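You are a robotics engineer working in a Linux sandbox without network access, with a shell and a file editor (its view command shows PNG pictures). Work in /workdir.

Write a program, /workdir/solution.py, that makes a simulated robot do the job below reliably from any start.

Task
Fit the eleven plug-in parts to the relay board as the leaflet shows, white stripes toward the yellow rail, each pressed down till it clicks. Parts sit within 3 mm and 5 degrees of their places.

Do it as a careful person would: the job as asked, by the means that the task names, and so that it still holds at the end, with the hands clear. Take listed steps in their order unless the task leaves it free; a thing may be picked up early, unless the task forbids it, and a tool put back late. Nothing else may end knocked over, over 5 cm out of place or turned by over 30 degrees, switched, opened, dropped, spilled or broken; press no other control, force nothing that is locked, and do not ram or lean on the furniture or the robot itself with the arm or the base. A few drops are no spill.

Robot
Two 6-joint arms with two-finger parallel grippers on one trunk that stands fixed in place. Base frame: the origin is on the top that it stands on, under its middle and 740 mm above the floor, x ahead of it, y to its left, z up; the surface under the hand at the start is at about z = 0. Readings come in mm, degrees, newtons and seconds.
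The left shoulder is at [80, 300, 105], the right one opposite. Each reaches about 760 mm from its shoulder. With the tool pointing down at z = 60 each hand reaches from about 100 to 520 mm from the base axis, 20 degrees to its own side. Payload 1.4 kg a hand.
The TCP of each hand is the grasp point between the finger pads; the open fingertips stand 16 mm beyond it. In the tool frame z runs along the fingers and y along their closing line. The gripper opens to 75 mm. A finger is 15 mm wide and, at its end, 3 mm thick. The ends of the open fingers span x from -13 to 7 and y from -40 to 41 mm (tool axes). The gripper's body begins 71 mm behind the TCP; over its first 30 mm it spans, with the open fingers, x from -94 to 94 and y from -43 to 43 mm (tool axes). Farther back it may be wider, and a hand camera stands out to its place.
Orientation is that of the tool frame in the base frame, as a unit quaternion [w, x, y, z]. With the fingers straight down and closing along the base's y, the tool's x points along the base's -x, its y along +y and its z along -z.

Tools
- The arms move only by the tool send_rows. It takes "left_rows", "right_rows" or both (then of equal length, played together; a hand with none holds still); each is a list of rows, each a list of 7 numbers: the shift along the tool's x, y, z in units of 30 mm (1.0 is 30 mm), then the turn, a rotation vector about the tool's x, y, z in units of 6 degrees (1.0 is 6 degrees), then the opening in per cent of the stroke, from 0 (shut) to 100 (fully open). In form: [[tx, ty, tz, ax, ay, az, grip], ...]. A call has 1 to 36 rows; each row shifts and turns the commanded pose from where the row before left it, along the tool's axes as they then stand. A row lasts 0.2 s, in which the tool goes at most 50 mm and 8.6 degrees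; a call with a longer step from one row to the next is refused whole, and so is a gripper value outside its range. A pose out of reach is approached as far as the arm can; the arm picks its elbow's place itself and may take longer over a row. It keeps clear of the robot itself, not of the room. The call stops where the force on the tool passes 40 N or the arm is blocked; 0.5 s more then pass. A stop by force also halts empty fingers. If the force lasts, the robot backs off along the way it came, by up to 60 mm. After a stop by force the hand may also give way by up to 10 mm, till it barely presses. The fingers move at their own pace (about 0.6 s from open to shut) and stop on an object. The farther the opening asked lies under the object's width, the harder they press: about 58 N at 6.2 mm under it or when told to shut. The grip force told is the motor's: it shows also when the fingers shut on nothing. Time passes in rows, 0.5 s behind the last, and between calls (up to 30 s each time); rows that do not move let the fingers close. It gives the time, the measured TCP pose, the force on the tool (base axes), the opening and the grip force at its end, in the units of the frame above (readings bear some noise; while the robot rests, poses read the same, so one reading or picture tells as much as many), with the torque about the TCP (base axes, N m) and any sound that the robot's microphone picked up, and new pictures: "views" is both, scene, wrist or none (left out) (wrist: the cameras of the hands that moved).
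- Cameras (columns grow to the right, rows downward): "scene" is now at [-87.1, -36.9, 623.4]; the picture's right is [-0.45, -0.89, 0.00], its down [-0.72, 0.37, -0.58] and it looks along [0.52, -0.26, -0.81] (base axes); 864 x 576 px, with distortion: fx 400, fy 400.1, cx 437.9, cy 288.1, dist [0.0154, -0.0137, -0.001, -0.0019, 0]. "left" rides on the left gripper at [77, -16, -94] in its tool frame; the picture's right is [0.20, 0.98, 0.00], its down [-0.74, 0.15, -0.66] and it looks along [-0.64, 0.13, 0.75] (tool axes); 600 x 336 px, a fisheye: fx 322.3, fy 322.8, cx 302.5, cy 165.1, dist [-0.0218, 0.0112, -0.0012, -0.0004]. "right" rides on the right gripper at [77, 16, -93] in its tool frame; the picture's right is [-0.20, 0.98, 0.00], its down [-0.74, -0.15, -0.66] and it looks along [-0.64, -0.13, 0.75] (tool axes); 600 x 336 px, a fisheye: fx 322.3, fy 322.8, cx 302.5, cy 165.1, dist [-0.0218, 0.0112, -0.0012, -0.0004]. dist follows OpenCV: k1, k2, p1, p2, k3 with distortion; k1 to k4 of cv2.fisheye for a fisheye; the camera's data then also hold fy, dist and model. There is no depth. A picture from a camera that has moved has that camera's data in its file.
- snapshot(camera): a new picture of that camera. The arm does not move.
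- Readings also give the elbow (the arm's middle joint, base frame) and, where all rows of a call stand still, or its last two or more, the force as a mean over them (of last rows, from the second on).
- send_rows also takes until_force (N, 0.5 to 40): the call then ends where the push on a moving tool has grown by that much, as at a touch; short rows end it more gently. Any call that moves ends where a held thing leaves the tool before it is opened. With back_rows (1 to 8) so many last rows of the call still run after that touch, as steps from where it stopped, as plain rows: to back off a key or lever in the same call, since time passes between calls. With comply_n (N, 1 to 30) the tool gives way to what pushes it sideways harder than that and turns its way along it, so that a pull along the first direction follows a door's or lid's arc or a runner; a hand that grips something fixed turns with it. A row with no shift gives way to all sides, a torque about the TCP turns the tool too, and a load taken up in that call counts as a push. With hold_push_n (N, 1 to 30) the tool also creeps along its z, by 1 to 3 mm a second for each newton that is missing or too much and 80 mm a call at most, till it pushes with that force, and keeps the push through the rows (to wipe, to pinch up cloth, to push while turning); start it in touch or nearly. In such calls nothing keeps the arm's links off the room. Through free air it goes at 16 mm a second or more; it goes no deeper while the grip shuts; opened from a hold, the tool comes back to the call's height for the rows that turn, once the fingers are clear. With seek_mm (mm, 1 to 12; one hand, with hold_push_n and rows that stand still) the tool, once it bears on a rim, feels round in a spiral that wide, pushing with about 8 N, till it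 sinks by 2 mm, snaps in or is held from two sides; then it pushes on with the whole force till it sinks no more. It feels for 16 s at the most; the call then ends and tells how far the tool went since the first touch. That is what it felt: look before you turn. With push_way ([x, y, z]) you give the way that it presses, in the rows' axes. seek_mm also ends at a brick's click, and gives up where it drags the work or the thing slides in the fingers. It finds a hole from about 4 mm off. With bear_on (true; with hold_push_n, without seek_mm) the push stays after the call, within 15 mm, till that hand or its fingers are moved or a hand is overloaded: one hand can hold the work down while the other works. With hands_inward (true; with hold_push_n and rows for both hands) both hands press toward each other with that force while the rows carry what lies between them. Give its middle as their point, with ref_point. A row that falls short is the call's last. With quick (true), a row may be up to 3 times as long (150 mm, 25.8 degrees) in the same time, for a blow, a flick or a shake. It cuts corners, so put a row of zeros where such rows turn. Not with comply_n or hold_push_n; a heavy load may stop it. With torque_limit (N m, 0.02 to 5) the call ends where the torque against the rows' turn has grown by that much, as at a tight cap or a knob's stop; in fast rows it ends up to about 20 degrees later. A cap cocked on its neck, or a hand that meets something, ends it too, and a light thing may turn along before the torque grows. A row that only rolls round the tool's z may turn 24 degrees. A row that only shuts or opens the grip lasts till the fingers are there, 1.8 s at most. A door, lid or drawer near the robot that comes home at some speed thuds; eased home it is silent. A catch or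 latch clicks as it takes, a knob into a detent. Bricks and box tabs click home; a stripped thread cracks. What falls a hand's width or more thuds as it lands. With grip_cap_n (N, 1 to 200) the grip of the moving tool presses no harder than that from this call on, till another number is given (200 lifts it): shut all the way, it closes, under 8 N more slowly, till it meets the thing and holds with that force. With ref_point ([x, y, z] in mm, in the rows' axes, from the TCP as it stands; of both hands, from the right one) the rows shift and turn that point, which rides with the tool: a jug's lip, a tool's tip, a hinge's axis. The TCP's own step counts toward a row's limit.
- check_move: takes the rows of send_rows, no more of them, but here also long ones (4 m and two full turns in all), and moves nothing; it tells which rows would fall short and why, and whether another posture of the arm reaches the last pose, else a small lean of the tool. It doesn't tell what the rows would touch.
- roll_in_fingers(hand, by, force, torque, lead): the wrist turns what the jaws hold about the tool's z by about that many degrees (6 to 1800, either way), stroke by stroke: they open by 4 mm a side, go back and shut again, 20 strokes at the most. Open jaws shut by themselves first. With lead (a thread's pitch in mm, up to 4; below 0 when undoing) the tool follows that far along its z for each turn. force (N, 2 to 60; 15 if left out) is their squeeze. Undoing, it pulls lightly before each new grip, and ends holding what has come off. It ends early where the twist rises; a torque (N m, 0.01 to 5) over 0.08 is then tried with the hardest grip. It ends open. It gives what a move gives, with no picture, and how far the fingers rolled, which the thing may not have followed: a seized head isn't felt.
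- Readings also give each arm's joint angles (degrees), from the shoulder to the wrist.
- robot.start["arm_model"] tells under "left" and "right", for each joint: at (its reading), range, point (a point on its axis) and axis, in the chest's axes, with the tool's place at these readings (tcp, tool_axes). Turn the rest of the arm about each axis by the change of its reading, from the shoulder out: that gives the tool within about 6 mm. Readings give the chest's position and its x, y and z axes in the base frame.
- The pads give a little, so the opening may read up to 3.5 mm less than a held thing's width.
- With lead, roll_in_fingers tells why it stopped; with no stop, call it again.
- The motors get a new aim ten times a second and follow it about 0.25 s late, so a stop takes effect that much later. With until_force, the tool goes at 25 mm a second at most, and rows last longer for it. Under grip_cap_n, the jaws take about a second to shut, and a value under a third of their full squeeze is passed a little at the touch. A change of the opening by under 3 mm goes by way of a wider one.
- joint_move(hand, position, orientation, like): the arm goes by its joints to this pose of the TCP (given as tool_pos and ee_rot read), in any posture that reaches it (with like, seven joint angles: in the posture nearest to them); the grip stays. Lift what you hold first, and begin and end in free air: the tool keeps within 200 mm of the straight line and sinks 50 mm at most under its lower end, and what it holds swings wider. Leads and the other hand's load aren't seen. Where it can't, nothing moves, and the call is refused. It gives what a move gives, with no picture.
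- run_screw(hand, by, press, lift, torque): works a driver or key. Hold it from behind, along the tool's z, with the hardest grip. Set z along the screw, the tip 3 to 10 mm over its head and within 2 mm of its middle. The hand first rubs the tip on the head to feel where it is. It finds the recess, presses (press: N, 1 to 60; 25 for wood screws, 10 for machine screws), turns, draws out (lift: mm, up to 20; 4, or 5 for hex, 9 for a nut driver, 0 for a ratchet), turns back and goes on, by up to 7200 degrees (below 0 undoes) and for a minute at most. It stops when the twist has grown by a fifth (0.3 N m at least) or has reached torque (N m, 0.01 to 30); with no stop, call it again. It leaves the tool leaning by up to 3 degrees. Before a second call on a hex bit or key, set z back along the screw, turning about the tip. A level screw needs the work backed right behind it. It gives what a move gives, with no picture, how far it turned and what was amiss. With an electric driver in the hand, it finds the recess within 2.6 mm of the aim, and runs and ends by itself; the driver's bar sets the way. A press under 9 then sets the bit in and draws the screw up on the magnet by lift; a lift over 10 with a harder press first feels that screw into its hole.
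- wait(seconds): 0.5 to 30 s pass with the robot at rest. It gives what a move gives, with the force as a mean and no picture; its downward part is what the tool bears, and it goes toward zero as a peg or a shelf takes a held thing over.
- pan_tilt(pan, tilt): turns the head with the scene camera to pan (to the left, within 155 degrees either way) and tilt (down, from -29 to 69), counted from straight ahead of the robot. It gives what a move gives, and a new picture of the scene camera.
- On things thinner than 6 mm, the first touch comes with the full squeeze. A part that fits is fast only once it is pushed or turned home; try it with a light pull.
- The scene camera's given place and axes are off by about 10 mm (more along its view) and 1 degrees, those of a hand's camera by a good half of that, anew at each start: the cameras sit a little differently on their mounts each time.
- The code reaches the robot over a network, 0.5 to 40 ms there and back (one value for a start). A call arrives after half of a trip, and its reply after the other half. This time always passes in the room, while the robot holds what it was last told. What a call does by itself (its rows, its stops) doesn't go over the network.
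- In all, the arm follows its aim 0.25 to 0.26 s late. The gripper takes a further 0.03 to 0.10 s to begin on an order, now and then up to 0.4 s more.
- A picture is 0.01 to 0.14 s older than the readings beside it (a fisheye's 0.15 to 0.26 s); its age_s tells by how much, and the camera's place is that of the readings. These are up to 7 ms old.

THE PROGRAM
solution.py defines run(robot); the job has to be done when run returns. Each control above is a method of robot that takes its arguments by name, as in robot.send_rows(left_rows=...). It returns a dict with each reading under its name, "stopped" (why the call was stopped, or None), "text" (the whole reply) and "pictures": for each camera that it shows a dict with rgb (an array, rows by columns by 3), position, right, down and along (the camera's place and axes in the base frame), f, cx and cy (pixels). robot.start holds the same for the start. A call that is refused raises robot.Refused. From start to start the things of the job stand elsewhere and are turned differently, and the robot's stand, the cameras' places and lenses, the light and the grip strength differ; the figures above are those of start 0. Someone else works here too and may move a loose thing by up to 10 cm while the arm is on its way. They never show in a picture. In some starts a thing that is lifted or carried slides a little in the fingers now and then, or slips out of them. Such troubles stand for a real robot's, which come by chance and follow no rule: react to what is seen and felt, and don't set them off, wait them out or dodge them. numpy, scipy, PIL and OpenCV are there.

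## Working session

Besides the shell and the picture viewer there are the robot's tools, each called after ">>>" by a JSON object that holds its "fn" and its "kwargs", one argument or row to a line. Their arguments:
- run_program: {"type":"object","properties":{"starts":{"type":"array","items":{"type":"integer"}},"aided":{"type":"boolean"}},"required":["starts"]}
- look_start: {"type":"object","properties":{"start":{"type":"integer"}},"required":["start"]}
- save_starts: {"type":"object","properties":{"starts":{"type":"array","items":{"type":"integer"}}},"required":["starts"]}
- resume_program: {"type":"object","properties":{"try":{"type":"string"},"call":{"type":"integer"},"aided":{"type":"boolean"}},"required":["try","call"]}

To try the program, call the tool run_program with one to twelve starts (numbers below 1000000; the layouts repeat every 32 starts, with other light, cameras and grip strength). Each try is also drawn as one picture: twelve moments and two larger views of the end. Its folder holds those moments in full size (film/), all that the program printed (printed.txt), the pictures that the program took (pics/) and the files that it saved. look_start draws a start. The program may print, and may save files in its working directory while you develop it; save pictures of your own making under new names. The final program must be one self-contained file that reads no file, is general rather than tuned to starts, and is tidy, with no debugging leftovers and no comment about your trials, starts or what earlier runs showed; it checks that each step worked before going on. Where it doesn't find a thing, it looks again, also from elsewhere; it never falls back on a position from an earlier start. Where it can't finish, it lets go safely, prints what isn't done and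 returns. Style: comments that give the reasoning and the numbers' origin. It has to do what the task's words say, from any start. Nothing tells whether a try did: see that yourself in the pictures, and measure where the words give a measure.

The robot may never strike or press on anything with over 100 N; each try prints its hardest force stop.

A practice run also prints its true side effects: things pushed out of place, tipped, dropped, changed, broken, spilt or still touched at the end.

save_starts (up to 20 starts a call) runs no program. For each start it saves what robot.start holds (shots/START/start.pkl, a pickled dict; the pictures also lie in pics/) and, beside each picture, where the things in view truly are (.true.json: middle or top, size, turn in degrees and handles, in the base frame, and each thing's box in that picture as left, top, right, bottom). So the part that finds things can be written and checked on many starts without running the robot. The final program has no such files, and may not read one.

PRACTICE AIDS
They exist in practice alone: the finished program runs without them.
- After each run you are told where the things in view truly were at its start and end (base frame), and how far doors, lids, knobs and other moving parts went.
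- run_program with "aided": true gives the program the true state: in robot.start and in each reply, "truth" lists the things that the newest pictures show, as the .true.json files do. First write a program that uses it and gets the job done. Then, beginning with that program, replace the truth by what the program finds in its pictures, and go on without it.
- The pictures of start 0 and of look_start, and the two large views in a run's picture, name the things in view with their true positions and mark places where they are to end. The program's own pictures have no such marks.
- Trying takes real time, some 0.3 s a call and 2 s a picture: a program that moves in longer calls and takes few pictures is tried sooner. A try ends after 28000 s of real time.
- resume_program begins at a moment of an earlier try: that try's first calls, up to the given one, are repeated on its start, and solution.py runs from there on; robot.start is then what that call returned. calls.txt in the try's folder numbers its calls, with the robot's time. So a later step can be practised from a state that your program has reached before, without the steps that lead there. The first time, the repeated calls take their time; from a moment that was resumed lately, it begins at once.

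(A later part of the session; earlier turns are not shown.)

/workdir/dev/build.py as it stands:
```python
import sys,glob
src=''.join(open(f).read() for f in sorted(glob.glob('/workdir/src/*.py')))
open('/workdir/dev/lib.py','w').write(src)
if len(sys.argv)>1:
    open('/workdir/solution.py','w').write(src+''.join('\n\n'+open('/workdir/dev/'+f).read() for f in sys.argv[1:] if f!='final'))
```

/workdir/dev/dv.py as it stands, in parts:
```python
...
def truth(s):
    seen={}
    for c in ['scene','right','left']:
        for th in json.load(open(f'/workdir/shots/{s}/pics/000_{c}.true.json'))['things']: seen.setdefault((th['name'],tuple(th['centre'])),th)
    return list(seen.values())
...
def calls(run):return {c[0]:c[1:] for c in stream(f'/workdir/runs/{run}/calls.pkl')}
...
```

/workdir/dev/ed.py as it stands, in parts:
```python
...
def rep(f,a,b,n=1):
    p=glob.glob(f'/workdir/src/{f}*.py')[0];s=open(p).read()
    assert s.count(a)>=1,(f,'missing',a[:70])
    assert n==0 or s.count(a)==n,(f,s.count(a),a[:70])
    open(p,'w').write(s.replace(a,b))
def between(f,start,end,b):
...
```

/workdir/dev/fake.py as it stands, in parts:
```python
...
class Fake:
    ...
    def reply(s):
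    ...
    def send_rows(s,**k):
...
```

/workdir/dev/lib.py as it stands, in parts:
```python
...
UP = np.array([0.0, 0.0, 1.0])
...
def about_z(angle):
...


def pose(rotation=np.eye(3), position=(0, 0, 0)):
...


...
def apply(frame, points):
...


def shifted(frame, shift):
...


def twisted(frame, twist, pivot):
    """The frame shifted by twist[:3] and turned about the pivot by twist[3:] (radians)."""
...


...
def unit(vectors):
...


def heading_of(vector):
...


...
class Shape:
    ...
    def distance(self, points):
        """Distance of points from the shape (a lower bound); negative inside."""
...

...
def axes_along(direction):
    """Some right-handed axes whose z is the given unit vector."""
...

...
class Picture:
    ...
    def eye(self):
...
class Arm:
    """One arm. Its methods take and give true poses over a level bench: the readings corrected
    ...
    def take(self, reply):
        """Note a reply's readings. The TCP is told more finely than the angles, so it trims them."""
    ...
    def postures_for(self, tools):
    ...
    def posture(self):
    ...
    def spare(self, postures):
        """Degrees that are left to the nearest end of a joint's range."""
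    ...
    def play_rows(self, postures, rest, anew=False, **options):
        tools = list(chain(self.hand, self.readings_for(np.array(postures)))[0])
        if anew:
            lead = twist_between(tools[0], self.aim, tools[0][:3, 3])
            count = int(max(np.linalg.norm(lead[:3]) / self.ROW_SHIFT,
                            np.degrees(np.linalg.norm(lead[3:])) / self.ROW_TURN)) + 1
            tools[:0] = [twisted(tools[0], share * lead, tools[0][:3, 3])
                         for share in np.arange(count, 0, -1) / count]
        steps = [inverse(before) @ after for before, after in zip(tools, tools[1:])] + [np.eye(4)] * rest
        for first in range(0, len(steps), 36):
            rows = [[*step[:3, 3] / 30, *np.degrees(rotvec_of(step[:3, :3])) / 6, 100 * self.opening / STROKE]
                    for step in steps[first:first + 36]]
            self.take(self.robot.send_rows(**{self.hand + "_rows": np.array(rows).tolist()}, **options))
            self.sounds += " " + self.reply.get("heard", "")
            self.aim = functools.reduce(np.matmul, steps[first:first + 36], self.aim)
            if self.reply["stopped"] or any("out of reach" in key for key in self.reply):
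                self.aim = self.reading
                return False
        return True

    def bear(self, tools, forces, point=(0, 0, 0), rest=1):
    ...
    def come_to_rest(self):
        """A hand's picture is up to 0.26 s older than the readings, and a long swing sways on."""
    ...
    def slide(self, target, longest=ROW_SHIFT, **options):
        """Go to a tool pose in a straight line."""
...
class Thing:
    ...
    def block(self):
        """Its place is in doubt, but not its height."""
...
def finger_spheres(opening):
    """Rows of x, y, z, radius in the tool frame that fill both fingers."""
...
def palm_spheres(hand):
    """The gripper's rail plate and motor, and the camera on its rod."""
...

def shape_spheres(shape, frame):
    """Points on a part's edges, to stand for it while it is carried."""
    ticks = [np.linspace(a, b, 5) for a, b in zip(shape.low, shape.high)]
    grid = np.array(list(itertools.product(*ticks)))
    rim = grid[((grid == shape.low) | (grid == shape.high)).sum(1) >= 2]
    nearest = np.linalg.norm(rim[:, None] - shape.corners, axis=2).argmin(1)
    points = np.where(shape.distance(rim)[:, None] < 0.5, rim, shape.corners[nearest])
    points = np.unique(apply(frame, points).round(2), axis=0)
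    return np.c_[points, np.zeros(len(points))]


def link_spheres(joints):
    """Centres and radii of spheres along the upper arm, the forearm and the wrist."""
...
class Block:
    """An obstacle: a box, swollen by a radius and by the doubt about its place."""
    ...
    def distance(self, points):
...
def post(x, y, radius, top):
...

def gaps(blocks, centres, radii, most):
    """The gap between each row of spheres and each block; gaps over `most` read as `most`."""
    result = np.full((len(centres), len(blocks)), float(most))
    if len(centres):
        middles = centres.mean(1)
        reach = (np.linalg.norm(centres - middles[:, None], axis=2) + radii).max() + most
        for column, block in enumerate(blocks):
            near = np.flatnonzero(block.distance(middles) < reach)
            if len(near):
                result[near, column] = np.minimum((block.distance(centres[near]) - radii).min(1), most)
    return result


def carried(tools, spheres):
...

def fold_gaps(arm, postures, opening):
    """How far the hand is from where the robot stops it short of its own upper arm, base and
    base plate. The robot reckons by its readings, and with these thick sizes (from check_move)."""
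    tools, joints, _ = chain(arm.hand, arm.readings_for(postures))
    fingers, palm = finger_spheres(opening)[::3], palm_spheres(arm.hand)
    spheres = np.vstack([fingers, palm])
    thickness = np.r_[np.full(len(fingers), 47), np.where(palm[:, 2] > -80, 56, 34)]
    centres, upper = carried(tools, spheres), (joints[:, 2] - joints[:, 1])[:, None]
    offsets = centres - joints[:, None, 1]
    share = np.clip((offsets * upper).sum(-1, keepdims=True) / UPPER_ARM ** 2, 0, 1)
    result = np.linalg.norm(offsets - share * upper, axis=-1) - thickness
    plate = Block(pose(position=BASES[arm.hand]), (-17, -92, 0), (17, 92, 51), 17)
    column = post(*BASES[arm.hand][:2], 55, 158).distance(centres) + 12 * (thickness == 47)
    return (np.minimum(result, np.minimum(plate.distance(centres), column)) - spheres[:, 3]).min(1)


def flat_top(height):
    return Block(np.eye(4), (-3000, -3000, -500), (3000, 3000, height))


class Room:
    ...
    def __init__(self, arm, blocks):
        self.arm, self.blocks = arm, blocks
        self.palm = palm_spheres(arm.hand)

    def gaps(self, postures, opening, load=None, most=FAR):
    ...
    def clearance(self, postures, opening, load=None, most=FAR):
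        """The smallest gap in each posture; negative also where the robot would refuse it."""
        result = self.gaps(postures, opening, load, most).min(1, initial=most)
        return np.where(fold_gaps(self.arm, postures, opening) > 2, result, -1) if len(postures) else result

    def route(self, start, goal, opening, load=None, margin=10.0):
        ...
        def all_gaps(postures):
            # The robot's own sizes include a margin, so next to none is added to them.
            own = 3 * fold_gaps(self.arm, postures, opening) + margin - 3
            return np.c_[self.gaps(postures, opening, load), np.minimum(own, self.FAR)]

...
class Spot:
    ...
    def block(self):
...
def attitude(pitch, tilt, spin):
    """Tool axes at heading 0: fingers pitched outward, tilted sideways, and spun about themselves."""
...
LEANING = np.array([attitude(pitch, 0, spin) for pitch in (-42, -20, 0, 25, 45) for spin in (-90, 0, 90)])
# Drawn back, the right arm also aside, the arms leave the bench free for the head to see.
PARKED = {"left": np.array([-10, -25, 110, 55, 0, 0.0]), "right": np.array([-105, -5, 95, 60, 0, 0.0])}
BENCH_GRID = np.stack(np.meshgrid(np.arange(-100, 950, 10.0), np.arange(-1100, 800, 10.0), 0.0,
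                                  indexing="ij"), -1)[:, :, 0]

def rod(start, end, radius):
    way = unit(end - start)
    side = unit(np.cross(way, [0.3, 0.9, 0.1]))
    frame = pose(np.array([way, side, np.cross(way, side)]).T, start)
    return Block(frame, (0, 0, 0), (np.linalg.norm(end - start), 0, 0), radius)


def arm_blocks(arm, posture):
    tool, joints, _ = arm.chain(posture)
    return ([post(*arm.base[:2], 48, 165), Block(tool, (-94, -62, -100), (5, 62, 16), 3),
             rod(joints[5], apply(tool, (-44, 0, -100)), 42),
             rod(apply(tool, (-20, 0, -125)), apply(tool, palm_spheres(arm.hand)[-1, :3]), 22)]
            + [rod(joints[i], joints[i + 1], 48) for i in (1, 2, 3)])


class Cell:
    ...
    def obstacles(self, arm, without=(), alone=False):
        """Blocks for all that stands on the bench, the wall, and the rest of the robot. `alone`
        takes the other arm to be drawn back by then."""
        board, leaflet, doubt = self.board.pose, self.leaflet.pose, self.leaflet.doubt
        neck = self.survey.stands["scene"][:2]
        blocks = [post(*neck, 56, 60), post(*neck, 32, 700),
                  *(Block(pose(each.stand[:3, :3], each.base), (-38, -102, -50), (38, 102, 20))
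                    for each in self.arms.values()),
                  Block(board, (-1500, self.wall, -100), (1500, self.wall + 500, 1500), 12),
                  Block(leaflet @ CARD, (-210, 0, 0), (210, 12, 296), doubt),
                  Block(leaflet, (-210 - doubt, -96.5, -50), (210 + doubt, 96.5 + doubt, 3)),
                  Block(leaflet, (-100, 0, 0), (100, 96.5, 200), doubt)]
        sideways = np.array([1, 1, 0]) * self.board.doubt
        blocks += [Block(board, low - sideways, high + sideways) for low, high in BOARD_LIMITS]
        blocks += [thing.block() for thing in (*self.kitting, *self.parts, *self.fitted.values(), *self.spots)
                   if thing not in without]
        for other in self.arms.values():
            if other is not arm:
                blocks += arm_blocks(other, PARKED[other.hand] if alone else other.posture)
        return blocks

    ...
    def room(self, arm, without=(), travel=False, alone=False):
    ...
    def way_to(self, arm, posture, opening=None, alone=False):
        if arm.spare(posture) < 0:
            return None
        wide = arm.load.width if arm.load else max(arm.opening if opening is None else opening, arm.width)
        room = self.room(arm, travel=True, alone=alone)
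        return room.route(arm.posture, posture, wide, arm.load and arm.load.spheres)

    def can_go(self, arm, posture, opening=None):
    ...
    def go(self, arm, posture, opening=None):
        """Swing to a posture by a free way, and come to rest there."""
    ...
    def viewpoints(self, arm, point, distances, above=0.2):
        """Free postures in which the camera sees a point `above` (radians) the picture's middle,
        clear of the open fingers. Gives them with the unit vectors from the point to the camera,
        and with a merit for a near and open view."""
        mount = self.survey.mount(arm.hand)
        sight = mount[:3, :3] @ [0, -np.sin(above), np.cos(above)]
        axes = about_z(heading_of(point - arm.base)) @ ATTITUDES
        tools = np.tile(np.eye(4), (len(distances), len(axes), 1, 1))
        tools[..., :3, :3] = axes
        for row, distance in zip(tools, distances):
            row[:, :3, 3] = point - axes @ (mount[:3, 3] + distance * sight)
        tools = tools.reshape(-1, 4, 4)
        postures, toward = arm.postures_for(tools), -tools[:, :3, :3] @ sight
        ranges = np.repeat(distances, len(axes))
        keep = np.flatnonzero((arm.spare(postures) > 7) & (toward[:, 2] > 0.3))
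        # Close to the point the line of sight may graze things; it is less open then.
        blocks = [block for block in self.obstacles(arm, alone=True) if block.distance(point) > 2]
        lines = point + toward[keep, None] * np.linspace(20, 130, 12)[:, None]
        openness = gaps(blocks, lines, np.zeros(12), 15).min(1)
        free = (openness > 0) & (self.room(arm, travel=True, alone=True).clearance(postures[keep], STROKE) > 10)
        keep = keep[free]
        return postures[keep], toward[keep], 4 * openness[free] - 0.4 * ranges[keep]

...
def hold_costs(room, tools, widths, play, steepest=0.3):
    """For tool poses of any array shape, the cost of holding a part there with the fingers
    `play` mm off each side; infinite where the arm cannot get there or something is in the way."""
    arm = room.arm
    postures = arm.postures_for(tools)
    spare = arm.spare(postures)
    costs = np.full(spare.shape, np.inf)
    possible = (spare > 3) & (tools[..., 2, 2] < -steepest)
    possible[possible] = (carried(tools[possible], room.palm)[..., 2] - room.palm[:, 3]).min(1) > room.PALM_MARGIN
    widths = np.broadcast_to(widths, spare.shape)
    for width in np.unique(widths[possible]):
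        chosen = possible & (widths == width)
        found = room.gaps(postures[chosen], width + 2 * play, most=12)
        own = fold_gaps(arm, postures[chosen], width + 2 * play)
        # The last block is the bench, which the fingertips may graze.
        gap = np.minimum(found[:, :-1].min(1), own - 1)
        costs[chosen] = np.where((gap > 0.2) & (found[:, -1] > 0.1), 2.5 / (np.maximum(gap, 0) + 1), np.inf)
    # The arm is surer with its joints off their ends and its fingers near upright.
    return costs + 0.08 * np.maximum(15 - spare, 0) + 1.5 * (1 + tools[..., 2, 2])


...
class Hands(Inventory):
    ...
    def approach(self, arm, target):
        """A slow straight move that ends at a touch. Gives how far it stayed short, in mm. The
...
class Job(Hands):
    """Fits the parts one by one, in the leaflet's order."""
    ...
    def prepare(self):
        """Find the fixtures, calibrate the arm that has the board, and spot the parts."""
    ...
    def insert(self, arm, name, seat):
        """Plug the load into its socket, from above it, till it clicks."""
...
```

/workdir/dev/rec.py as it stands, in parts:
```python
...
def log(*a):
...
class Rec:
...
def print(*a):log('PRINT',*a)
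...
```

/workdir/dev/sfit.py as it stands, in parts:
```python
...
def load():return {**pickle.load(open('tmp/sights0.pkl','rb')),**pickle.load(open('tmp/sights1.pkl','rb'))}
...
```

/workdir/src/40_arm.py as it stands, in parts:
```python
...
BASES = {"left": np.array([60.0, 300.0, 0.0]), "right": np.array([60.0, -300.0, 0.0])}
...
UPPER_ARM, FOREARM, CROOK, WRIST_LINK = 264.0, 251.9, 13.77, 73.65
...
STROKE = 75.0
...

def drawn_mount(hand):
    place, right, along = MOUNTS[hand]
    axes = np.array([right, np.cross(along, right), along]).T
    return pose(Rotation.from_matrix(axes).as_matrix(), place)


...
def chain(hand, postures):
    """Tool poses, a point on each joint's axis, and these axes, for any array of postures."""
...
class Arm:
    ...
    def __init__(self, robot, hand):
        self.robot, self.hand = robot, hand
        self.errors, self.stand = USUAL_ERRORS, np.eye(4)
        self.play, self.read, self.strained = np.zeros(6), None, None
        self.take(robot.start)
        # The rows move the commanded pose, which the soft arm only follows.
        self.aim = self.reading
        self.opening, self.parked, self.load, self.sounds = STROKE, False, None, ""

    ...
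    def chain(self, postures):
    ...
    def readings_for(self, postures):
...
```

```bash
cd /workdir; export OMP_NUM_THREADS=1 OPENBLAS_NUM_THREADS=1; cat dev/ed.py; cat > tmp/e.py <<'E'
import sys;sys.path.insert(0,'dev')
from ed import *
between('60','def rod(start, end, radius):','def arm_blocks','')
rep('46','''def gaps(blocks, centres''','''def rod(start, end, radius):
    line = np.subtract(end, start)
    return Block(pose(axes_along(unit(line)), start), (0, 0, 0), (0, 0, np.linalg.norm(line)), radius)


def gaps(blocks, centres''')
between('46','def fold_gaps','def flat_top','''def base_blocks(hand):
    """An arm's base plate and column, as thick as the robot takes them to be."""
    return [Block(pose(position=BASES[hand]), (-17, -92, 0), (17, 92, 51), 17), post(*BASES[hand][:2], 55, 158)]


@functools.cache
def rest_of_robot(hand):
    """The neck, which slants back to the head, and the other arm as it is parked."""
    other = next(name for name in BASES if name != hand)
    joints = chain(other, PARKED[other])[1]
    return [post(-5, 0, 57, 112), rod((0, 0, 96), (-178, 0, 600), 26), *base_blocks(other),
            rod(joints[1], joints[2], 62), rod(joints[2], joints[3], 62)]


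def own_gaps(arm, postures, opening):
    """How far the arm is from where the robot stops it short of itself. The robot reckons by its
    readings, and with thick sizes; these are from check_move, and good to about 10 mm."""
    tools, joints, _ = chain(arm.hand, arm.readings_for(postures))
    fingers, palm = finger_spheres(opening)[::3], palm_spheres(arm.hand)
    spheres = np.vstack([fingers, palm])
    thickness = np.r_[np.full(len(fingers), 47), np.where(palm[:, 2] > -80, 56, 34)]
    centres, upper = carried(tools, spheres), (joints[:, 2] - joints[:, 1])[:, None]
    offsets = centres - joints[:, None, 1]
    share = np.clip((offsets * upper).sum(-1, keepdims=True) / UPPER_ARM ** 2, 0, 1)
    plate, column = (block.distance(centres) for block in base_blocks(arm.hand))
    folded = np.min([np.linalg.norm(offsets - share * upper, axis=-1) - thickness, plate,
                     column + 12 * (thickness == 47)], 0) - spheres[:, 3]
    links, radii = link_spheres(joints)
    result = np.min([folded.min(1), gaps(rest_of_robot(arm.hand), links, radii, 40).min(1),
                     gaps(rest_of_robot(arm.hand), centres, spheres[:, 3] + 6 * (thickness == 56), 40).min(1)], 0)
    # Where the robot has refused a posture, the sizes were off by that much round about it.
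    for refused, error in arm.refusals:
        result -= error * np.exp(-(((postures - refused) / 25) ** 2).sum(1))
    return result


''')
rep('46','fold_gaps(self.arm, postures, opening) > 2','own_gaps(self.arm, postures, opening) > 2')
rep('46','''            # The robot's own sizes include a margin, so next to none is added to them.
            own = 3 * fold_gaps(self.arm, postures, opening) + margin - 3
            return np.c_[self.gaps(postures, opening, load), np.minimum(own, self.FAR)]''','''            return np.c_[self.gaps(postures, opening, load), own_gaps(self.arm, postures, opening) - 5]''')
rep('70','own = fold_gaps(arm','own = own_gaps(arm')
rep('70','own - 1)','(own - 1) / 3)')
rep('60','''# Drawn back, the right arm also aside, the arms leave the bench free for the head to see.
PARKED = {"left": np.array([-10, -25, 110, 55, 0, 0.0]), "right": np.array([-105, -5, 95, 60, 0, 0.0])}
''','')
rep('40','''def drawn_mount''','''# Raised (the left) and turned aside (the right), an arm leaves the bench free for the other
# and for the head to see.
PARKED = {"left": np.array([-10, -20, 65, 15, 0, 0.0]), "right": np.array([-105, -5, 95, 60, 0, 0.0])}


def drawn_mount''')
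rep('40','''

# Raised (the left)''','''# Raised (the left)''')
rep('40','self.play, self.read, self.strained = np.zeros(6), None, None','self.play, self.read, self.strained, self.refusals = np.zeros(6), None, None, []')
rep('60','''        neck = self.survey.stands["scene"][:2]
        blocks = [post(*neck, 56, 60), post(*neck, 32, 700),''','''        neck = twisted(np.eye(4), self.survey.stands["scene"], np.zeros(3))
        blocks = [post(*neck[:2, 3], 56, 60), post(*neck[:2, 3], 32, 130), rod(*apply(neck, [(0, 0, 96), (-178, 0, 600)]), 26),''')
rep('60','''(self.room(arm, travel=True, alone=True).clearance(postures[keep], STROKE) > 10)''','''(self.room(arm, travel=True, alone=True).clearance(postures[keep], STROKE) > 10)
        free &= own_gaps(arm, postures[keep], STROKE) > 16''')
E
python3 tmp/e.py; grep -n "fold_gaps" src/* dev/rec.py dev/plans.py; sed -n 20,34p src/40_arm.py
```

```text
import re,glob
def rep(f,a,b,n=1):
    p=glob.glob(f'/workdir/src/{f}*.py')[0];s=open(p).read()
    assert s.count(a)>=1,(f,'missing',a[:70])
    assert n==0 or s.count(a)==n,(f,s.count(a),a[:70])
    open(p,'w').write(s.replace(a,b))
def between(f,start,end,b):
    "replace from start up to (not including) end"
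    p=glob.glob(f'/workdir/src/{f}*.py')[0];s=open(p).read()
    assert s.count(start)==1,(f,s.count(start),start)
    i=s.index(start);j=len(s) if end is None else s.index(end,i+len(start))
    open(p,'w').write(s[:i]+b+s[j:])
USUAL_ERRORS = np.array([[0] * 6, [0, 0.02, 0, 0.35, 0, 0], [-0.11, 0, 0, -0.04, -0.06, -0.08]])
ERROR_SPREADS = np.array([[2.5] * 6, [1e-3, 0.05, 0.1, 0.2, 0.25, 1e-3], [0.05] * 6])
# The hand cameras as drawn: place, and the picture's right and line of sight, in tool axes.
MOUNTS = {"left": ((77.45, -16.2, -93.8), (0.2026, 0.9793, -0.0004), (-0.6432, 0.1334, 0.754)),
          "right": ((77.42, 16.09, -93.74), (-0.2029, 0.9792, 0.0), (-0.643, -0.1332, 0.7542))}
# Raised (the left) and turned aside (the right), an arm leaves the bench free for the other
# and for the head to see.
PARKED = {"left": np.array([-10, -20, 65, 15, 0, 0.0]), "right": np.array([-105, -5, 95, 60, 0, 0.0])}


def drawn_mount(hand):
    place, right, along = MOUNTS[hand]
    axes = np.array([right, np.cross(along, right), along]).T
    return pose(Rotation.from_matrix(axes).as_matrix(), place)
```

```bash
cd /workdir; export OMP_NUM_THREADS=1 OPENBLAS_NUM_THREADS=1; cat > tmp/e.py <<'E'
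import sys;sys.path.insert(0,'dev')
from ed import *
rep('40','''            if self.reply["stopped"] or any("out of reach" in key for key in self.reply):
                self.aim = self.reading
                return False
        return True
''','''            shortfall = [text for key, text in self.reply.items() if "out of reach" in key]
            if "would meet" in str(shortfall):
                self.note_refusal(np.array(postures))
            if self.reply["stopped"] or shortfall:
                self.aim = self.reading
                return False
        return True

    def note_refusal(self, postures):
        """The robot would not go on through these postures, as it came too near to itself."""
        ahead = postures[min(np.linalg.norm(postures - self.posture, axis=1).argmin() + 1, len(postures) - 1)]
        self.refusals.append((ahead, max(own_gaps(self, ahead[None], self.width)[0], 0) + 4))
''')
rep('60','''        if arm.spare(posture) < 0:
            return None
        wide = arm.load.width if arm.load else max(arm.opening if opening is None else opening, arm.width)
''','''        wide = arm.load.width if arm.load else max(arm.opening if opening is None else opening, arm.width)
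        if arm.spare(posture) < 0 or own_gaps(arm, posture[None], wide)[0] < 0:
            return None
''')
E
python3 tmp/e.py; cat > dev/exp11.py <<'E'
def stream_calls():
    f=open('calls.pkl','rb')
    while True:
        try:yield pickle.load(f)
        except EOFError:return
def run(robot):
    robot=Rec(robot)
    try:
      if robot.start['clock']>100:
        a=Arm(robot,'right');a.errors=a.errors*0
        def st(t):log(t,a.reading[:3,3],a.force,a.read,str(a.reply['stopped'])[:100])
        st('start');a.take(robot.wait(seconds=1));st('wait')
        for i in range(4):
            way=unit(a.force) if np.linalg.norm(a.force)>15 else UP
            a.slide(shifted(a.tool,12*way),3,rest=1);st('along force')
        a.slide(shifted(a.tool,30*UP),3,rest=1);st('up')
        return
      c=Job(robot);c.prepare();R,L=c.arms['right'],c.arms['left']
      out=[]
      c.parts=[];place=np.array([300,-470,0.]);hd=heading_of(place-R.base)
      for spin,pitch,tilt,w in [(0,-30,0,46),(0,-37,0,46),(0,-43,0,46),(90,0,30,46),(90,0,-37,46),(90,0,37,46),(90,0,-43,46),(90,0,43,46),(-90,0,-43,46),(-90,0,43,46),(90,0,-43,75),(90,0,43,75),(90,0,-43,10),(90,0,43,10),(90,0,-52,30),(90,0,52,30),(90,0,-62,30),(90,0,62,30),
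          (110,30,-35,30),(110,30,35,30),(110,45,-35,30),(110,45,35,30),(-110,45,35,30),(-110,45,-35,30),(70,20,-45,30),(70,20,45,30),(-70,20,-45,30),(-70,20,45,30),(110,50,-15,30),(110,50,15,30)]:
            T=pose(about_z(hd)@attitude(pitch,tilt,spin),place);sp=np.vstack([finger_spheres(w),palm_spheres('right')])
            if T[2,0]<0.1:continue
            if pitch<0:T=shifted(T,unit(R.base-place)*90)
            if pitch>25:T=shifted(T,-unit(R.base-place)*110)
            low=(apply(T,sp[:,:3])[:,2]-sp[:,3]).min();T=shifted(T,-low*UP)
            if R.spare(R.postures_for(T))<1 or R.spare(R.postures_for(shifted(T,70*UP)))<1:log('skip',spin,pitch,tilt,R.postures_for(T));continue
            try:c.go(R,R.postures_for(shifted(T,70*UP)),w)
            except Setback as e:log('nogo',spin,pitch,tilt,e);continue
            R.slide(shifted(T,45*UP),rest=1)
            short=c.approach(R,shifted(T,-10*UP));C=[x for x in stream_calls()][-2]
            R.come_to_rest();t=R.tool;lows=apply(t,sp[:,:3])[:,2]-sp[:,3]
            log('touch',spin,pitch,tilt,w,'low %.1f'%lows.min(),sp[lows.argmin()],'palm %.1f'%lows[-35:].min(),'h %.1f'%t[2,3],'down in tool',(-t[2,:3]*100),'F',C[3]['right_ft_force'],C[3]['right_moment'])
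            out.append((w,t,C[3]['right_ft_force'],C[3]['right_moment']))
            R.slide(shifted(T,70*UP),rest=1)
      pickle.dump(out,open('touch.pkl','wb'))
    except Exception:log(traceback.format_exc());builtins.print('CRASH')
E
python3 dev/build.py rec.py exp11.py; python3 - <<'E'
import sys;sys.path.insert(0,'/workdir/dev')
from dv import *
for s in (4,):
    for t in truth(s):print(t['name'],t['centre'])
E
```

```text
blue relay [19.0, -130.0, 19.0]
orange relay [191.0, -236.0, 19.0]
orange relay [7.0, 87.0, 19.0]
blue relay [291.0, -256.0, 19.0]
red fuse [292.0, 24.0, 5.0]
yellow fuse [430.0, -465.0, 5.0]
processor module [565.0, -248.0, 13.0]
plug-in buzzer [171.0, -128.0, 11.0]
three-way terminal block [682.0, -513.0, 13.0]
six-way terminal block [636.0, -257.0, 13.0]
four-way terminal block [334.0, 148.0, 13.0]
kitting block [562.0, -385.0, 6.0]
kitting block [180.0, -4.0, 6.0]
leaflet [642.0, -68.0, 133.0]
```

```bash
cd /workdir; sed -i 's/place=np.array(\[300,-470,0.\])/place=np.array([270,-520,0.])/' dev/exp11.py; python3 dev/build.py rec.py exp11.py
```

```text
(no output)
```

>>> {"fn": "run_program", "kwargs": {
  "starts": [4],
  "aided": true
}}

```text
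start 4: the program ran to its end; ended at 291 s after 154 calls; force stops 1, the hardest at 40 N; side effects: none; picture: runs/018_start4/film.png
truly, at the start (base frame, mm): blue relay middle [19.0, -130.0, 19.0], turned -123.0 degrees; orange relay middle [191.0, -236.0, 19.0], turned -60.0 degrees; orange relay middle [7.0, 87.0, 19.0], turned 70.0 degrees; blue relay middle [291.0, -256.0, 19.0], turned -81.0 degrees; red fuse middle [292.0, 24.0, 5.0], turned 90.0 degrees; yellow fuse middle [430.0, -465.0, 5.0], turned -35.0 degrees; processor module middle [565.0, -248.0, 13.0], turned 119.0 degrees; plug-in buzzer middle [171.0, -128.0, 11.0], turned 92.0 degrees; three-way terminal block middle [682.0, -513.0, 13.0], turned -107.0 degrees; six-way terminal block middle [636.0, -257.0, 13.0], turned 122.0 degrees; four-way terminal block middle [334.0, 148.0, 13.0], turned 35.0 degrees; kitting block middle [562.0, -385.0, 6.0], turned -45.0 degrees; kitting block middle [180.0, -4.0, 6.0], turned -45.0 degrees; leaflet middle [642.0, -68.0, 133.0], turned -43.0 degrees
truly, at the end (base frame, mm): orange relay middle [191.0, -236.0, 19.0], turned -60.0 degrees; blue relay middle [291.0, -256.0, 19.0], turned -81.0 degrees; red fuse middle [292.0, 24.0, 5.0], turned 90.0 degrees; yellow fuse middle [430.0, -465.0, 5.0], turned -35.0 degrees; processor module middle [565.0, -248.0, 13.0], turned 119.0 degrees; plug-in buzzer middle [171.0, -128.0, 11.0], turned 92.0 degrees; three-way terminal block middle [682.0, -513.0, 13.0], turned -107.0 degrees; six-way terminal block middle [636.0, -257.0, 13.0], turned 122.0 degrees; four-way terminal block middle [334.0, 148.0, 13.0], turned 35.0 degrees; kitting block middle [562.0, -385.0, 6.0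], turned -45.0 degrees
```

>>> {"fn": "resume_program", "kwargs": {
  "try": "016_start26",
  "call": 545,
  "aided": true
}}

```text
start 26: the program ran to its end; ended at 1167 s after 6 calls; force stops 12, the hardest at 40 N; side effects: none; picture: runs/019_start26/film.png
truly, at the start (base frame, mm): blue relay middle [252.0, 203.0, 19.0], turned -12.0 degrees; orange relay middle [105.0, 122.0, 19.0], turned -104.0 degrees; orange relay middle [310.0, 113.0, 19.0], turned -131.0 degrees; blue relay middle [662.0, -498.0, 19.0], turned -25.0 degrees; red fuse middle [177.0, -117.0, 9.0], turned -60.0 degrees; yellow fuse middle [703.0, -287.0, 5.0], turned -123.0 degrees; processor module middle [614.0, -248.0, 13.0], turned 172.0 degrees; plug-in buzzer middle [180.0, -266.0, 16.0], turned -117.0 degrees; three-way terminal block middle [201.0, -226.0, 13.0], turned -19.0 degrees; six-way terminal block middle [463.0, -337.0, 8.0], turned 47.0 degrees; four-way terminal block middle [377.0, -10.0, 13.0], turned 60.0 degrees; kitting block middle [562.0, -385.0, 6.0], turned -45.0 degrees; leaflet middle [587.0, -2.0, 133.0], turned -49.0 degrees; kitting block middle [180.0, -4.0, 6.0], turned -45.0 degrees
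truly, at the end (base frame, mm): blue relay middle [351.0, -95.0, 45.0], turned -45.0 degrees; orange relay middle [387.0, -131.0, 45.0], turned -45.0 degrees; orange relay middle [422.0, -166.0, 45.0], turned -45.0 degrees; blue relay middle [662.0, -498.0, 19.0], turned -25.0 degrees; red fuse middle [314.0, -132.0, 40.0], turned 135.0 degrees; yellow fuse middle [354.0, -172.0, 40.0], turned 135.0 degrees; processor module middle [400.0, -217.0, 39.0], turned -45.0 degrees; plug-in buzzer middle [439.0, -265.0, 41.0], turned -45.0 degrees; three-way terminal block middle [201.0, -226.0, 13.0], turned -19.0 degrees; six-way terminal block middle [463.0, -337.0, 8.0], turned 47.0 degrees; four-way terminal block middle [377.0, -10.0, 13.0], turned 60.0 degrees; kitting block middle [562.0, -385.0, 6.0], turned -45.0 degrees; kitting block middle [180.0, -4.0, 6.0], turned -45.0 degrees; leaflet middle [587.0, -2.0, 133.0], turned -49.0 degrees
```

```bash
cd /workdir; grep -v "approach" runs/018_start4/log.txt | cut -c1-220; cut -c1-220 runs/019_start26/log.txt
```

```text
look round 6 ora(8,82) blu(28,-146) red(293,16) gre(335,142) ora(198,-244) pur(561,-256) gre(635,-264) yel(423,-470) blu(285,-266) blu(312,-271) 2 1
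calibrated right 7 pic 13 [2. 6. 5. 8. 4. 7. 5.] [ 14.2 -12.4  -4.7  -0.2  -0.8   0.8] [-0.9  0.5  0.2  3.5 -0.7  1.2]
look round 16 ora(9,76) blu(30,-152) red(294,20) gre(337,146) ora(199,-239) pur(562,-251) gre(637,-261) yel(423,-465) blu(286,-262) blu(312,-266) 2 1
touch 0 -30 0 46 low 0.3 [ -5.1 -24.4  14.5   1.4] palm 32.5 h 17.0 down in tool [-50.6  -0.3  86.3] F [8.6, -8.8, 21.7] [0.16, -0.02, 0.02]
skip 0 -37 0 [-48.2  34.  104.4  79.2   0.3   0.5]
skip 0 -43 0 [-48.2  39.4 100.6  83.7   0.3   0.5]
touch 90 0 30 46 low 1.2 [ -5.1 -24.4  14.5   1.4] palm 29.4 h 17.7 down in tool [-53.5  -0.   84.5] F [-9.9, -0.4, 18.8] [-0.17, -0.14, -0.26]
touch 90 0 37 46 low 1.6 [ -5.1 -24.4  14.5   1.4] palm 16.2 h 17.7 down in tool [-62.8  -0.3  77.8] F [-9.9, -3.7, 18.9] [0.15, 0.2, 0.23]
touch 90 0 43 46 low 7.7 [-5.1 24.4 14.5  1.4] palm 13.3 h 23.6 down in tool [-68.4   1.3  73. ] F [0.7, 0.1, 0.4] [0.05, 0.01, -0.04]
touch -90 0 -43 46 low 10.2 [ -5.1 -24.4  14.5   1.4] palm 13.8 h 25.8 down in tool [-69.6  -0.7  71.8] F [0.6, 1.8, 36.0] [3.36, -2.14, -0.39]
touch 90 0 43 75 low 4.7 [-5.1 39.  14.5  1.4] palm 10.3 h 21.4 down in tool [-68.5   3.2  72.8] F [-3.1, -4.0, 29.8] [-1.06, 3.11, 0.5]
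touch 90 0 43 10 low 9.0 [-5.1  6.5 14.5  1.4] palm 12.8 h 24.5 down in tool [-69.4   0.9  72. ] F [-2.5, -1.0, 21.9] [-0.94, 1.94, 0.16]
touch 90 0 52 30 low 13.6 [-84.  35. -79.  10.] palm 13.6 h 43.5 down in tool [-79.9   0.9  60.1] F [0.8, -1.0, 0.2] [0.09, -0.02, -0.03]
skip 90 0 62 [-78.7  40.  104.8  78.5 -49.1  39.5]
touch 110 30 35 30 low 15.0 [ -5.1 -16.4  14.5   1.4] palm 15.7 h 34.8 down in tool [-64.7 -29.5  70.3] F [-0.3, 0.6, 1.3] [0.07, 0.11, -0.02]
touch 110 45 35 30 low 12.6 [-84. -35. -79.  10.] palm 12.6 h 50.6 down in tool [-63.8 -52.9  55.9] F [-0.4, 0.1, 0.4] [0.02, 0.0, 0.06]
touch -110 45 -35 30 low 12.4 [-84.  35. -79.  10.] palm 12.4 h 48.6 down in tool [-63.4  52.   57.3] F [0.1, 0.4, 1.4] [0.09, 0.05, -0.05]
touch 70 20 45 30 low 11.2 [ -5.1 -16.4  14.5   1.4] palm 11.5 h 33.8 down in tool [-52.8 -54.9  64.9] F [-0.1, 0.0, 0.4] [0.0, 0.1, -0.04]
touch -70 20 -45 30 low 12.3 [-5.1 16.4 14.5  1.4] palm 13.3 h 35.0 down in tool [-51.6  55.9  64.8] F [0.3, 0.3, 1.2] [-0.04, 0.02, 0.04]
   ! 142 {'stopped': '7 (right hand): the force on the tool passed its limit at 40 N (the readings are'}
touch 110 50 -15 30 low 3.1 [ -5.1 -16.4  14.5   1.4] palm 24.1 h 26.9 down in tool [-12.8 -80.2  58.3] F [0.7, -0.4, 1.2] [-0.04, -0.02, 0.03]
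touch 110 50 15 30 low 12.2 [ -5.1 -16.4  14.5   1.4] palm 12.8 h 35.7 down in tool [-41.5 -69.6  58.6] F [0.1, -0.4, -0.1] [-0.01, 0.07, 0.02]
start [ 607.8 -482.1    3.8] [-83.1  28.2   0.8] [-18.8  70.7  22.   62.6  -1.1   1.9] stopped in row 1 (right hand): the force on the tool passed its limit at 40 N (the readings are from
   ! 1 {'stopped': 'hand): the force on the tool passed its limit at 40 N (the readings are from aft', 'stopped (right hand)': 'the force on the tool passed its limit at 40 N (the readings are from after the stop); the c
wait [ 608.6 -481.6    5.6] [-83.8  29.    0.9] [-18.8  70.   23.2  61.8  -1.1   1.9] stopped (right hand): the force on the tool passed its limit at 40 N (the readings are from after th
   ! 2 {'stopped': '1 (right hand): the force on the tool passed its limit at 40 N (the readings are'}
along force [ 608.9 -481.5    5.8] [-82.9  28.3   1.5] [-18.8  70.2  22.7  62.   -1.1   1.9] stopped in row 1 (right hand): the force on the tool passed its limit at 40 N (the readings are from
   ! 3 {'stopped': '1 (right hand): the force on the tool passed its limit at 40 N (the readings are'}
along force [ 605.9 -481.5    1.2] [-116.1   39.5   -7.2] [-18.9  69.7  24.5  61.4  -1.2   1.9] stopped in row 1 (right hand): the force on the tool passed its limit at 40 N (the readings are from
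   ! 4 {'stopped': '1 (right hand): the force on the tool passed its limit at 40 N (the readings are'}
along force [ 610.6 -483.7   11. ] [-79.   27.5   1.6] [-18.9  68.9  24.4  60.6  -1.2   1.8] stopped in row 1 (right hand): the force on the tool passed its limit at 40 N (the readings are from
   ! 5 {'stopped': '1 (right hand): the force on the tool passed its limit at 40 N (the readings are'}
along force [ 607.5 -481.1    3.7] [-70.1  24.    3.8] [-18.8  70.1  23.3  61.9  -1.1   1.9] stopped in row 1 (right hand): the force on the tool passed its limit at 40 N (the readings are from
   ! 6 {'stopped': '1 (right hand): the force on the tool passed its limit at 40 N (the readings are'}
up [ 608.5 -480.4    4.9] [-60.8  21.7   2.8] [-18.7  70.1  23.   62.   -1.2   1.8] stopped in row 1 (right hand): the force on the tool passed its limit at 40 N (the readings are from
```

```bash
cd /workdir; cat > dev/exp12.py <<'E'
def run(robot):
    robot=Rec(robot)
    try:
        a=Arm(robot,'right');a.errors=a.errors*0
        def st(t):log(t,a.reading[:3,3],a.force,a.read,str(a.reply['stopped'])[:100])
        st('start')
        def rows(shift,n=1):
            s=a.reading[:3,:3].T@shift/30/n;return [[*s,0,0,0,100]]*n
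        inward=unit((a.base-a.reading[:3,3])*[1,1,0])
        for name,kw in (('comply',dict(right_rows=rows(30*UP+20*inward,3),comply_n=5)),('until',dict(right_rows=rows(30*UP+20*inward,3),until_force=40)),
                        ('push',dict(right_rows=rows(30*UP+20*inward,3),hold_push_n=10,push_way=list(a.reading[2,:3])))):
            try:a.take(robot.send_rows(**kw));st(name)
            except Exception as e:log(name,e)
            if not a.reply['stopped']:return
        try:
            T=shifted(a.reading,60*UP+40*inward);q=Rotation.from_matrix(T[:3,:3]).as_quat()
            a.take(robot.joint_move(hand='right',position=T[:3,3].tolist(),orientation=[q[3],*q[:3]]));st('joint')
        except Exception as e:log('joint',e)
        if not a.reply['stopped']:return
        a.take(robot.send_rows(right_rows=rows(70*UP+40*inward),quick=True));st('quick')
    except Exception:log(traceback.format_exc());builtins.print('CRASH')
E
python3 dev/build.py rec.py exp12.py
```

```text
(no output)
```

>>> {"fn": "resume_program", "kwargs": {
  "try": "016_start26",
  "call": 545,
  "aided": true
}}

```text
start 26: the program ran to its end; ended at 1165 s after 5 calls; force stops 6, the hardest at 40 N; side effects: none; picture: runs/020_start26/film.png
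truly, at the start (base frame, mm): blue relay middle [252.0, 203.0, 19.0], turned -12.0 degrees; orange relay middle [105.0, 122.0, 19.0], turned -104.0 degrees; orange relay middle [310.0, 113.0, 19.0], turned -131.0 degrees; blue relay middle [662.0, -498.0, 19.0], turned -25.0 degrees; red fuse middle [177.0, -117.0, 9.0], turned -60.0 degrees; yellow fuse middle [703.0, -287.0, 5.0], turned -123.0 degrees; processor module middle [614.0, -248.0, 13.0], turned 172.0 degrees; plug-in buzzer middle [180.0, -266.0, 16.0], turned -117.0 degrees; three-way terminal block middle [201.0, -226.0, 13.0], turned -19.0 degrees; six-way terminal block middle [463.0, -337.0, 8.0], turned 47.0 degrees; four-way terminal block middle [377.0, -10.0, 13.0], turned 60.0 degrees; kitting block middle [562.0, -385.0, 6.0], turned -45.0 degrees; leaflet middle [587.0, -2.0, 133.0], turned -49.0 degrees; kitting block middle [180.0, -4.0, 6.0], turned -45.0 degrees
truly, at the end (base frame, mm): blue relay middle [351.0, -95.0, 45.0], turned -45.0 degrees; orange relay middle [387.0, -131.0, 45.0], turned -45.0 degrees; orange relay middle [422.0, -166.0, 45.0], turned -45.0 degrees; blue relay middle [662.0, -498.0, 19.0], turned -25.0 degrees; red fuse middle [314.0, -132.0, 40.0], turned 135.0 degrees; yellow fuse middle [354.0, -172.0, 40.0], turned 135.0 degrees; processor module middle [400.0, -217.0, 39.0], turned -45.0 degrees; plug-in buzzer middle [439.0, -265.0, 41.0], turned -45.0 degrees; three-way terminal block middle [201.0, -226.0, 13.0], turned -19.0 degrees; six-way terminal block middle [463.0, -337.0, 8.0], turned 47.0 degrees; four-way terminal block middle [377.0, -10.0, 13.0], turned 60.0 degrees; kitting block middle [562.0, -385.0, 6.0], turned -45.0 degrees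; kitting block middle [180.0, -4.0, 6.0], turned -45.0 degrees; leaflet middle [587.0, -2.0, 133.0], turned -49.0 degrees
```

```bash
cd /workdir; grep -v "^   !" runs/020_start26/log.txt | cut -c1-220
```

```text
start [ 607.8 -482.1    3.8] [-83.1  28.2   0.8] [-18.8  70.7  22.   62.6  -1.1   1.9] stopped in row 1 (right hand): the force on the tool passed its limit at 40 N (the readings are from
comply [ 608.3 -482.     5.4] [-84.1  29.1   0.8] [-18.8  70.   23.2  61.8  -1.1   1.9] stopped in row 1 (right hand): the force on the tool passed its limit at 40 N (the readings are from
until [ 608.6 -481.9    5.6] [-81.9  28.1   1.2] [-18.8  70.2  22.7  62.   -1.1   1.9] stopped in row 1 (right hand): the force on the tool passed its limit at 40 N (the readings are from
push [ 607.3 -481.2    3.1] [-105.7   36.1   -6.4] [-18.8  69.9  23.7  61.7  -1.1   1.9] stopped in row 1 (right hand): the force on the tool passed its limit at 40 N (the readings are from
joint [ 607.9 -481.5    4.9] [-97.1  32.7  -3.2] [-18.8  69.2  24.9  60.9  -1.1   1.9] stopped (right hand): the force on the tool passed its limit at 40 N (the readings are from after th
quick [ 608.7 -481.8    5.7] [-89.6  30.3  -1.5] [-18.8  70.   23.1  61.8  -1.1   1.9] stopped in row 1 (right hand): the force on the tool passed its limit at 40 N (the readings are from
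```

```bash
cd /workdir; export OMP_NUM_THREADS=1 OPENBLAS_NUM_THREADS=1; python3 - <<'E'
import sys;sys.path.insert(0,'/workdir/dev')
from dv import *
X=[]
for run in sorted(glob.glob('runs/01[4-8]_*')):
    run=run[5:]
    if not os.path.exists(f'runs/{run}/calls.pkl'):continue
    for n,(f,k,r) in calls(run).items():
        if run=='016_start26' and n>539:continue
        for h in('left','right'):
            if h+'_rows' in k and r[h+'_tool_pos'][2]>65:
                F=np.array(r[h+'_ft_force']);X.append((r[h+'_joint angles'][3],np.hypot(*F[:2]),abs(F[2]),bool(r['stopped'])))
X=np.array(X)
for a,b in((0,18),(18,24),(24,28),(28,32),(32,36),(36,42),(42,50),(50,65),(65,90),(90,180)):
    m=(X[:,0]>=a)&(X[:,0]<b)
    if m.any():print(a,b,m.sum(),np.percentile(X[m,1],[50,90,100]),np.percentile(X[m,2],[50,90,100]),X[m,3].sum())
E
```

```text
0 18 6 [ 2.28  9.68 16.27] [ 1.5  6.2 10.5] 0.0
18 24 6 [1.8  2.74 3.  ] [0.7 1.9 2.3] 0.0
24 28 9 [3.89 6.35 6.5 ] [1.  1.4 1.4] 0.0
28 32 23 [ 3.72  8.57 10.15] [1.1  2.24 2.5 ] 0.0
32 36 19 [3.2  7.47 8.68] [0.7  1.64 2.  ] 0.0
36 42 27 [3.42 6.44 9.39] [0.8  2.28 3.4 ] 0.0
42 50 30 [3.09 6.68 9.97] [1.2  2.01 2.5 ] 0.0
50 65 102 [2.01 5.17 8.29] [0.75 1.99 4.  ] 0.0
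65 90 341 [1.3  3.7  6.62] [ 0.8  3.1 17.1] 0.0
90 180 1074 [1.1  2.6  5.57] [ 0.8   2.37 24.2 ] 3.0
```

```bash
cd /workdir; export OMP_NUM_THREADS=1 OPENBLAS_NUM_THREADS=1; cat > tmp/e.py <<'E'
import sys;sys.path.insert(0,'dev')
from ed import *
rep('46','''        self.palm = palm_spheres(arm.hand)
''','''        self.palm = np.vstack([HEEL, palm_spheres(arm.hand)])
''')
rep('46','''def shape_spheres''','''# The rail plate's far edge, where it is felt to touch a surface when the hand leans that way.
HEEL = np.array([(-92, y, -69, 10) for y in np.linspace(-38, 38, 5)])


def shape_spheres''')
E
python3 tmp/e.py; python3 dev/build.py rec.py; cat dev/plans.py; cat dev/fake.py | head -80; nproc
```

```text
import sys;sys.path.insert(0,'/workdir/dev')
from dv import *
def true_cell(s,cls=Inventory,flip=0):
    c=cls(Stub(shot(s)));P=c.develop(c.robot.start['pictures']['scene']);c.find_fixtures(P)
    kb=[t for t in truth(s) if t['name']=='kitting block'];fam=[(325,-300,-90),(325,-200,-90),(442,-195,-45),(371,-195,-45),(371,-124,-45),(371,-266,-45)]
    f=min(fam,key=lambda f:np.linalg.norm(c.board.pose[:2,3]-f[:2]));c.board.pose=pose(about_z(f[2]),(*f[:2],0))
    c.board.doubt=1.0;c.leaflet.doubt=4
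    x,y=BENCH_GRID[...,0],BENCH_GRID[...,1]
    loc=apply(inverse(c.board.pose),BENCH_GRID);c.bare=(np.abs(loc[...,0])<500)&(loc[...,1]>-300)&(loc[...,1]<c.wall)
    for t in truth(s):
        if t['name']=='kitting block':c.kitting.append(Thing('k',KITTING_BLOCK,pose(about_z(t['yaw']),t['centre'][:2]+[0]),doubt=1.5));continue
        try:k=kind_of(t)
        except KeyError:continue
        R=about_z(t['yaw'])@about_x(t['tilt']*(1-2*flip))
        T=pose(R,t['centre']-R@k.shape.middle);T[2,3]+=max(t['foot_top_z'][0],0)-apply(T,k.shape.hull)[:,2].min()
        c.parts.append(Thing(k,k.shape,T,True,1.0));c.parts[-1].t=t
    return c
if __name__=='__main__':
  for s in map(int,sys.argv[1:]):
    c=true_cell(s,flip=s%2);t0=time.time();out=[]
    pass
    for st in STEPS:
        for n,k in st.items():
            k=KINDS[k];S=c.board.pose@seat_of(n,k)[0];seats=np.array([S]+[S@pose(about_z(180))]*(not k.striped))
            ps=[p for p in c.parts if p.kind is k]
            if ps:
                p=ps[0];t0=time.time();P=Plan(c,k,seats,[p]);r=P.picks(p,lambda a:0)
                if not r:
                    t0=time.time();g=sum((rough_grasps(rm,p) for rm in P.rooms.values()),[]);g.sort(key=lambda e:e[0])
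                    out.append(f"{n}:{'rough%.1f/%d'%(g[0][0],len(g)) if g else 'NONE'}(r{min(np.linalg.norm((p.middle-b)[:2]) for b in BASES.values()):.0f},t{p.t['tilt']},{time.time()-t0:.0f}s)")
                elif 1:pass
                else:
                    cost,a,i=r[0];direct='stops' not in P.__dict__ or P.seating[a][i]<=P.stops[2][a][i]
                    out.append(f"{n}:{a.hand[0]}{'' if direct else '*'}{cost:.0f}"+(f"t{p.t['tilt']}" if p.t['tilt'] and k.striped else '')+('(%.0fs)'%(time.time()-t0) if time.time()-t0>8 else ''))
                c.parts.remove(p)
            c.fitted[n]=Thing(k,k.shape,S,doubt=1)
    print(s,*out,flush=True)
# kinematic stand-in robot for smoke tests (pictures are the start's)
from dv import *
class Fake:
    Refused=RuntimeError
    def __init__(s,n):
        s.start=shot(n);s.start['truth']=truth(n);s.a={h:Arm(s,h).read for h in BASES};s.w={h:75 for h in BASES};s.n=0
    def reply(s):
        r=dict(stopped=None,clock=0,truth=s.start['truth'],pictures=s.start['pictures'])
        for h,a in s.a.items():
            m=-1 if h=='left' else 1
            r[h+'_joint angles']=np.insert(a*[m,1,1,1,m,m]+[0,0,0,0,90,0],2,0).tolist();r[h+'_tool_pos']=chain(h,a)[0][:3,3].tolist();r[h+'_width']=s.w[h];r[h+'_ft_force']=[0,0,0]
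        return r
    def send_rows(s,**k):
        for h in BASES:
            T=chain(h,s.a[h])[0]
            for r in k.get(h+'_rows',[]):
                assert np.linalg.norm(r[:3])*30<50 and np.linalg.norm(r[3:6])*6<8.6
                T=T@pose(turn(np.radians(r[3:6])*6),np.array(r[:3])*30);s.w[h]=r[6]*.75;s.n+=1
            s.a[h]=solve_chain(h,T)
        return s.reply()
    def snapshot(s,**k):return s.reply()
    pan_tilt=wait=snapshot
1
```

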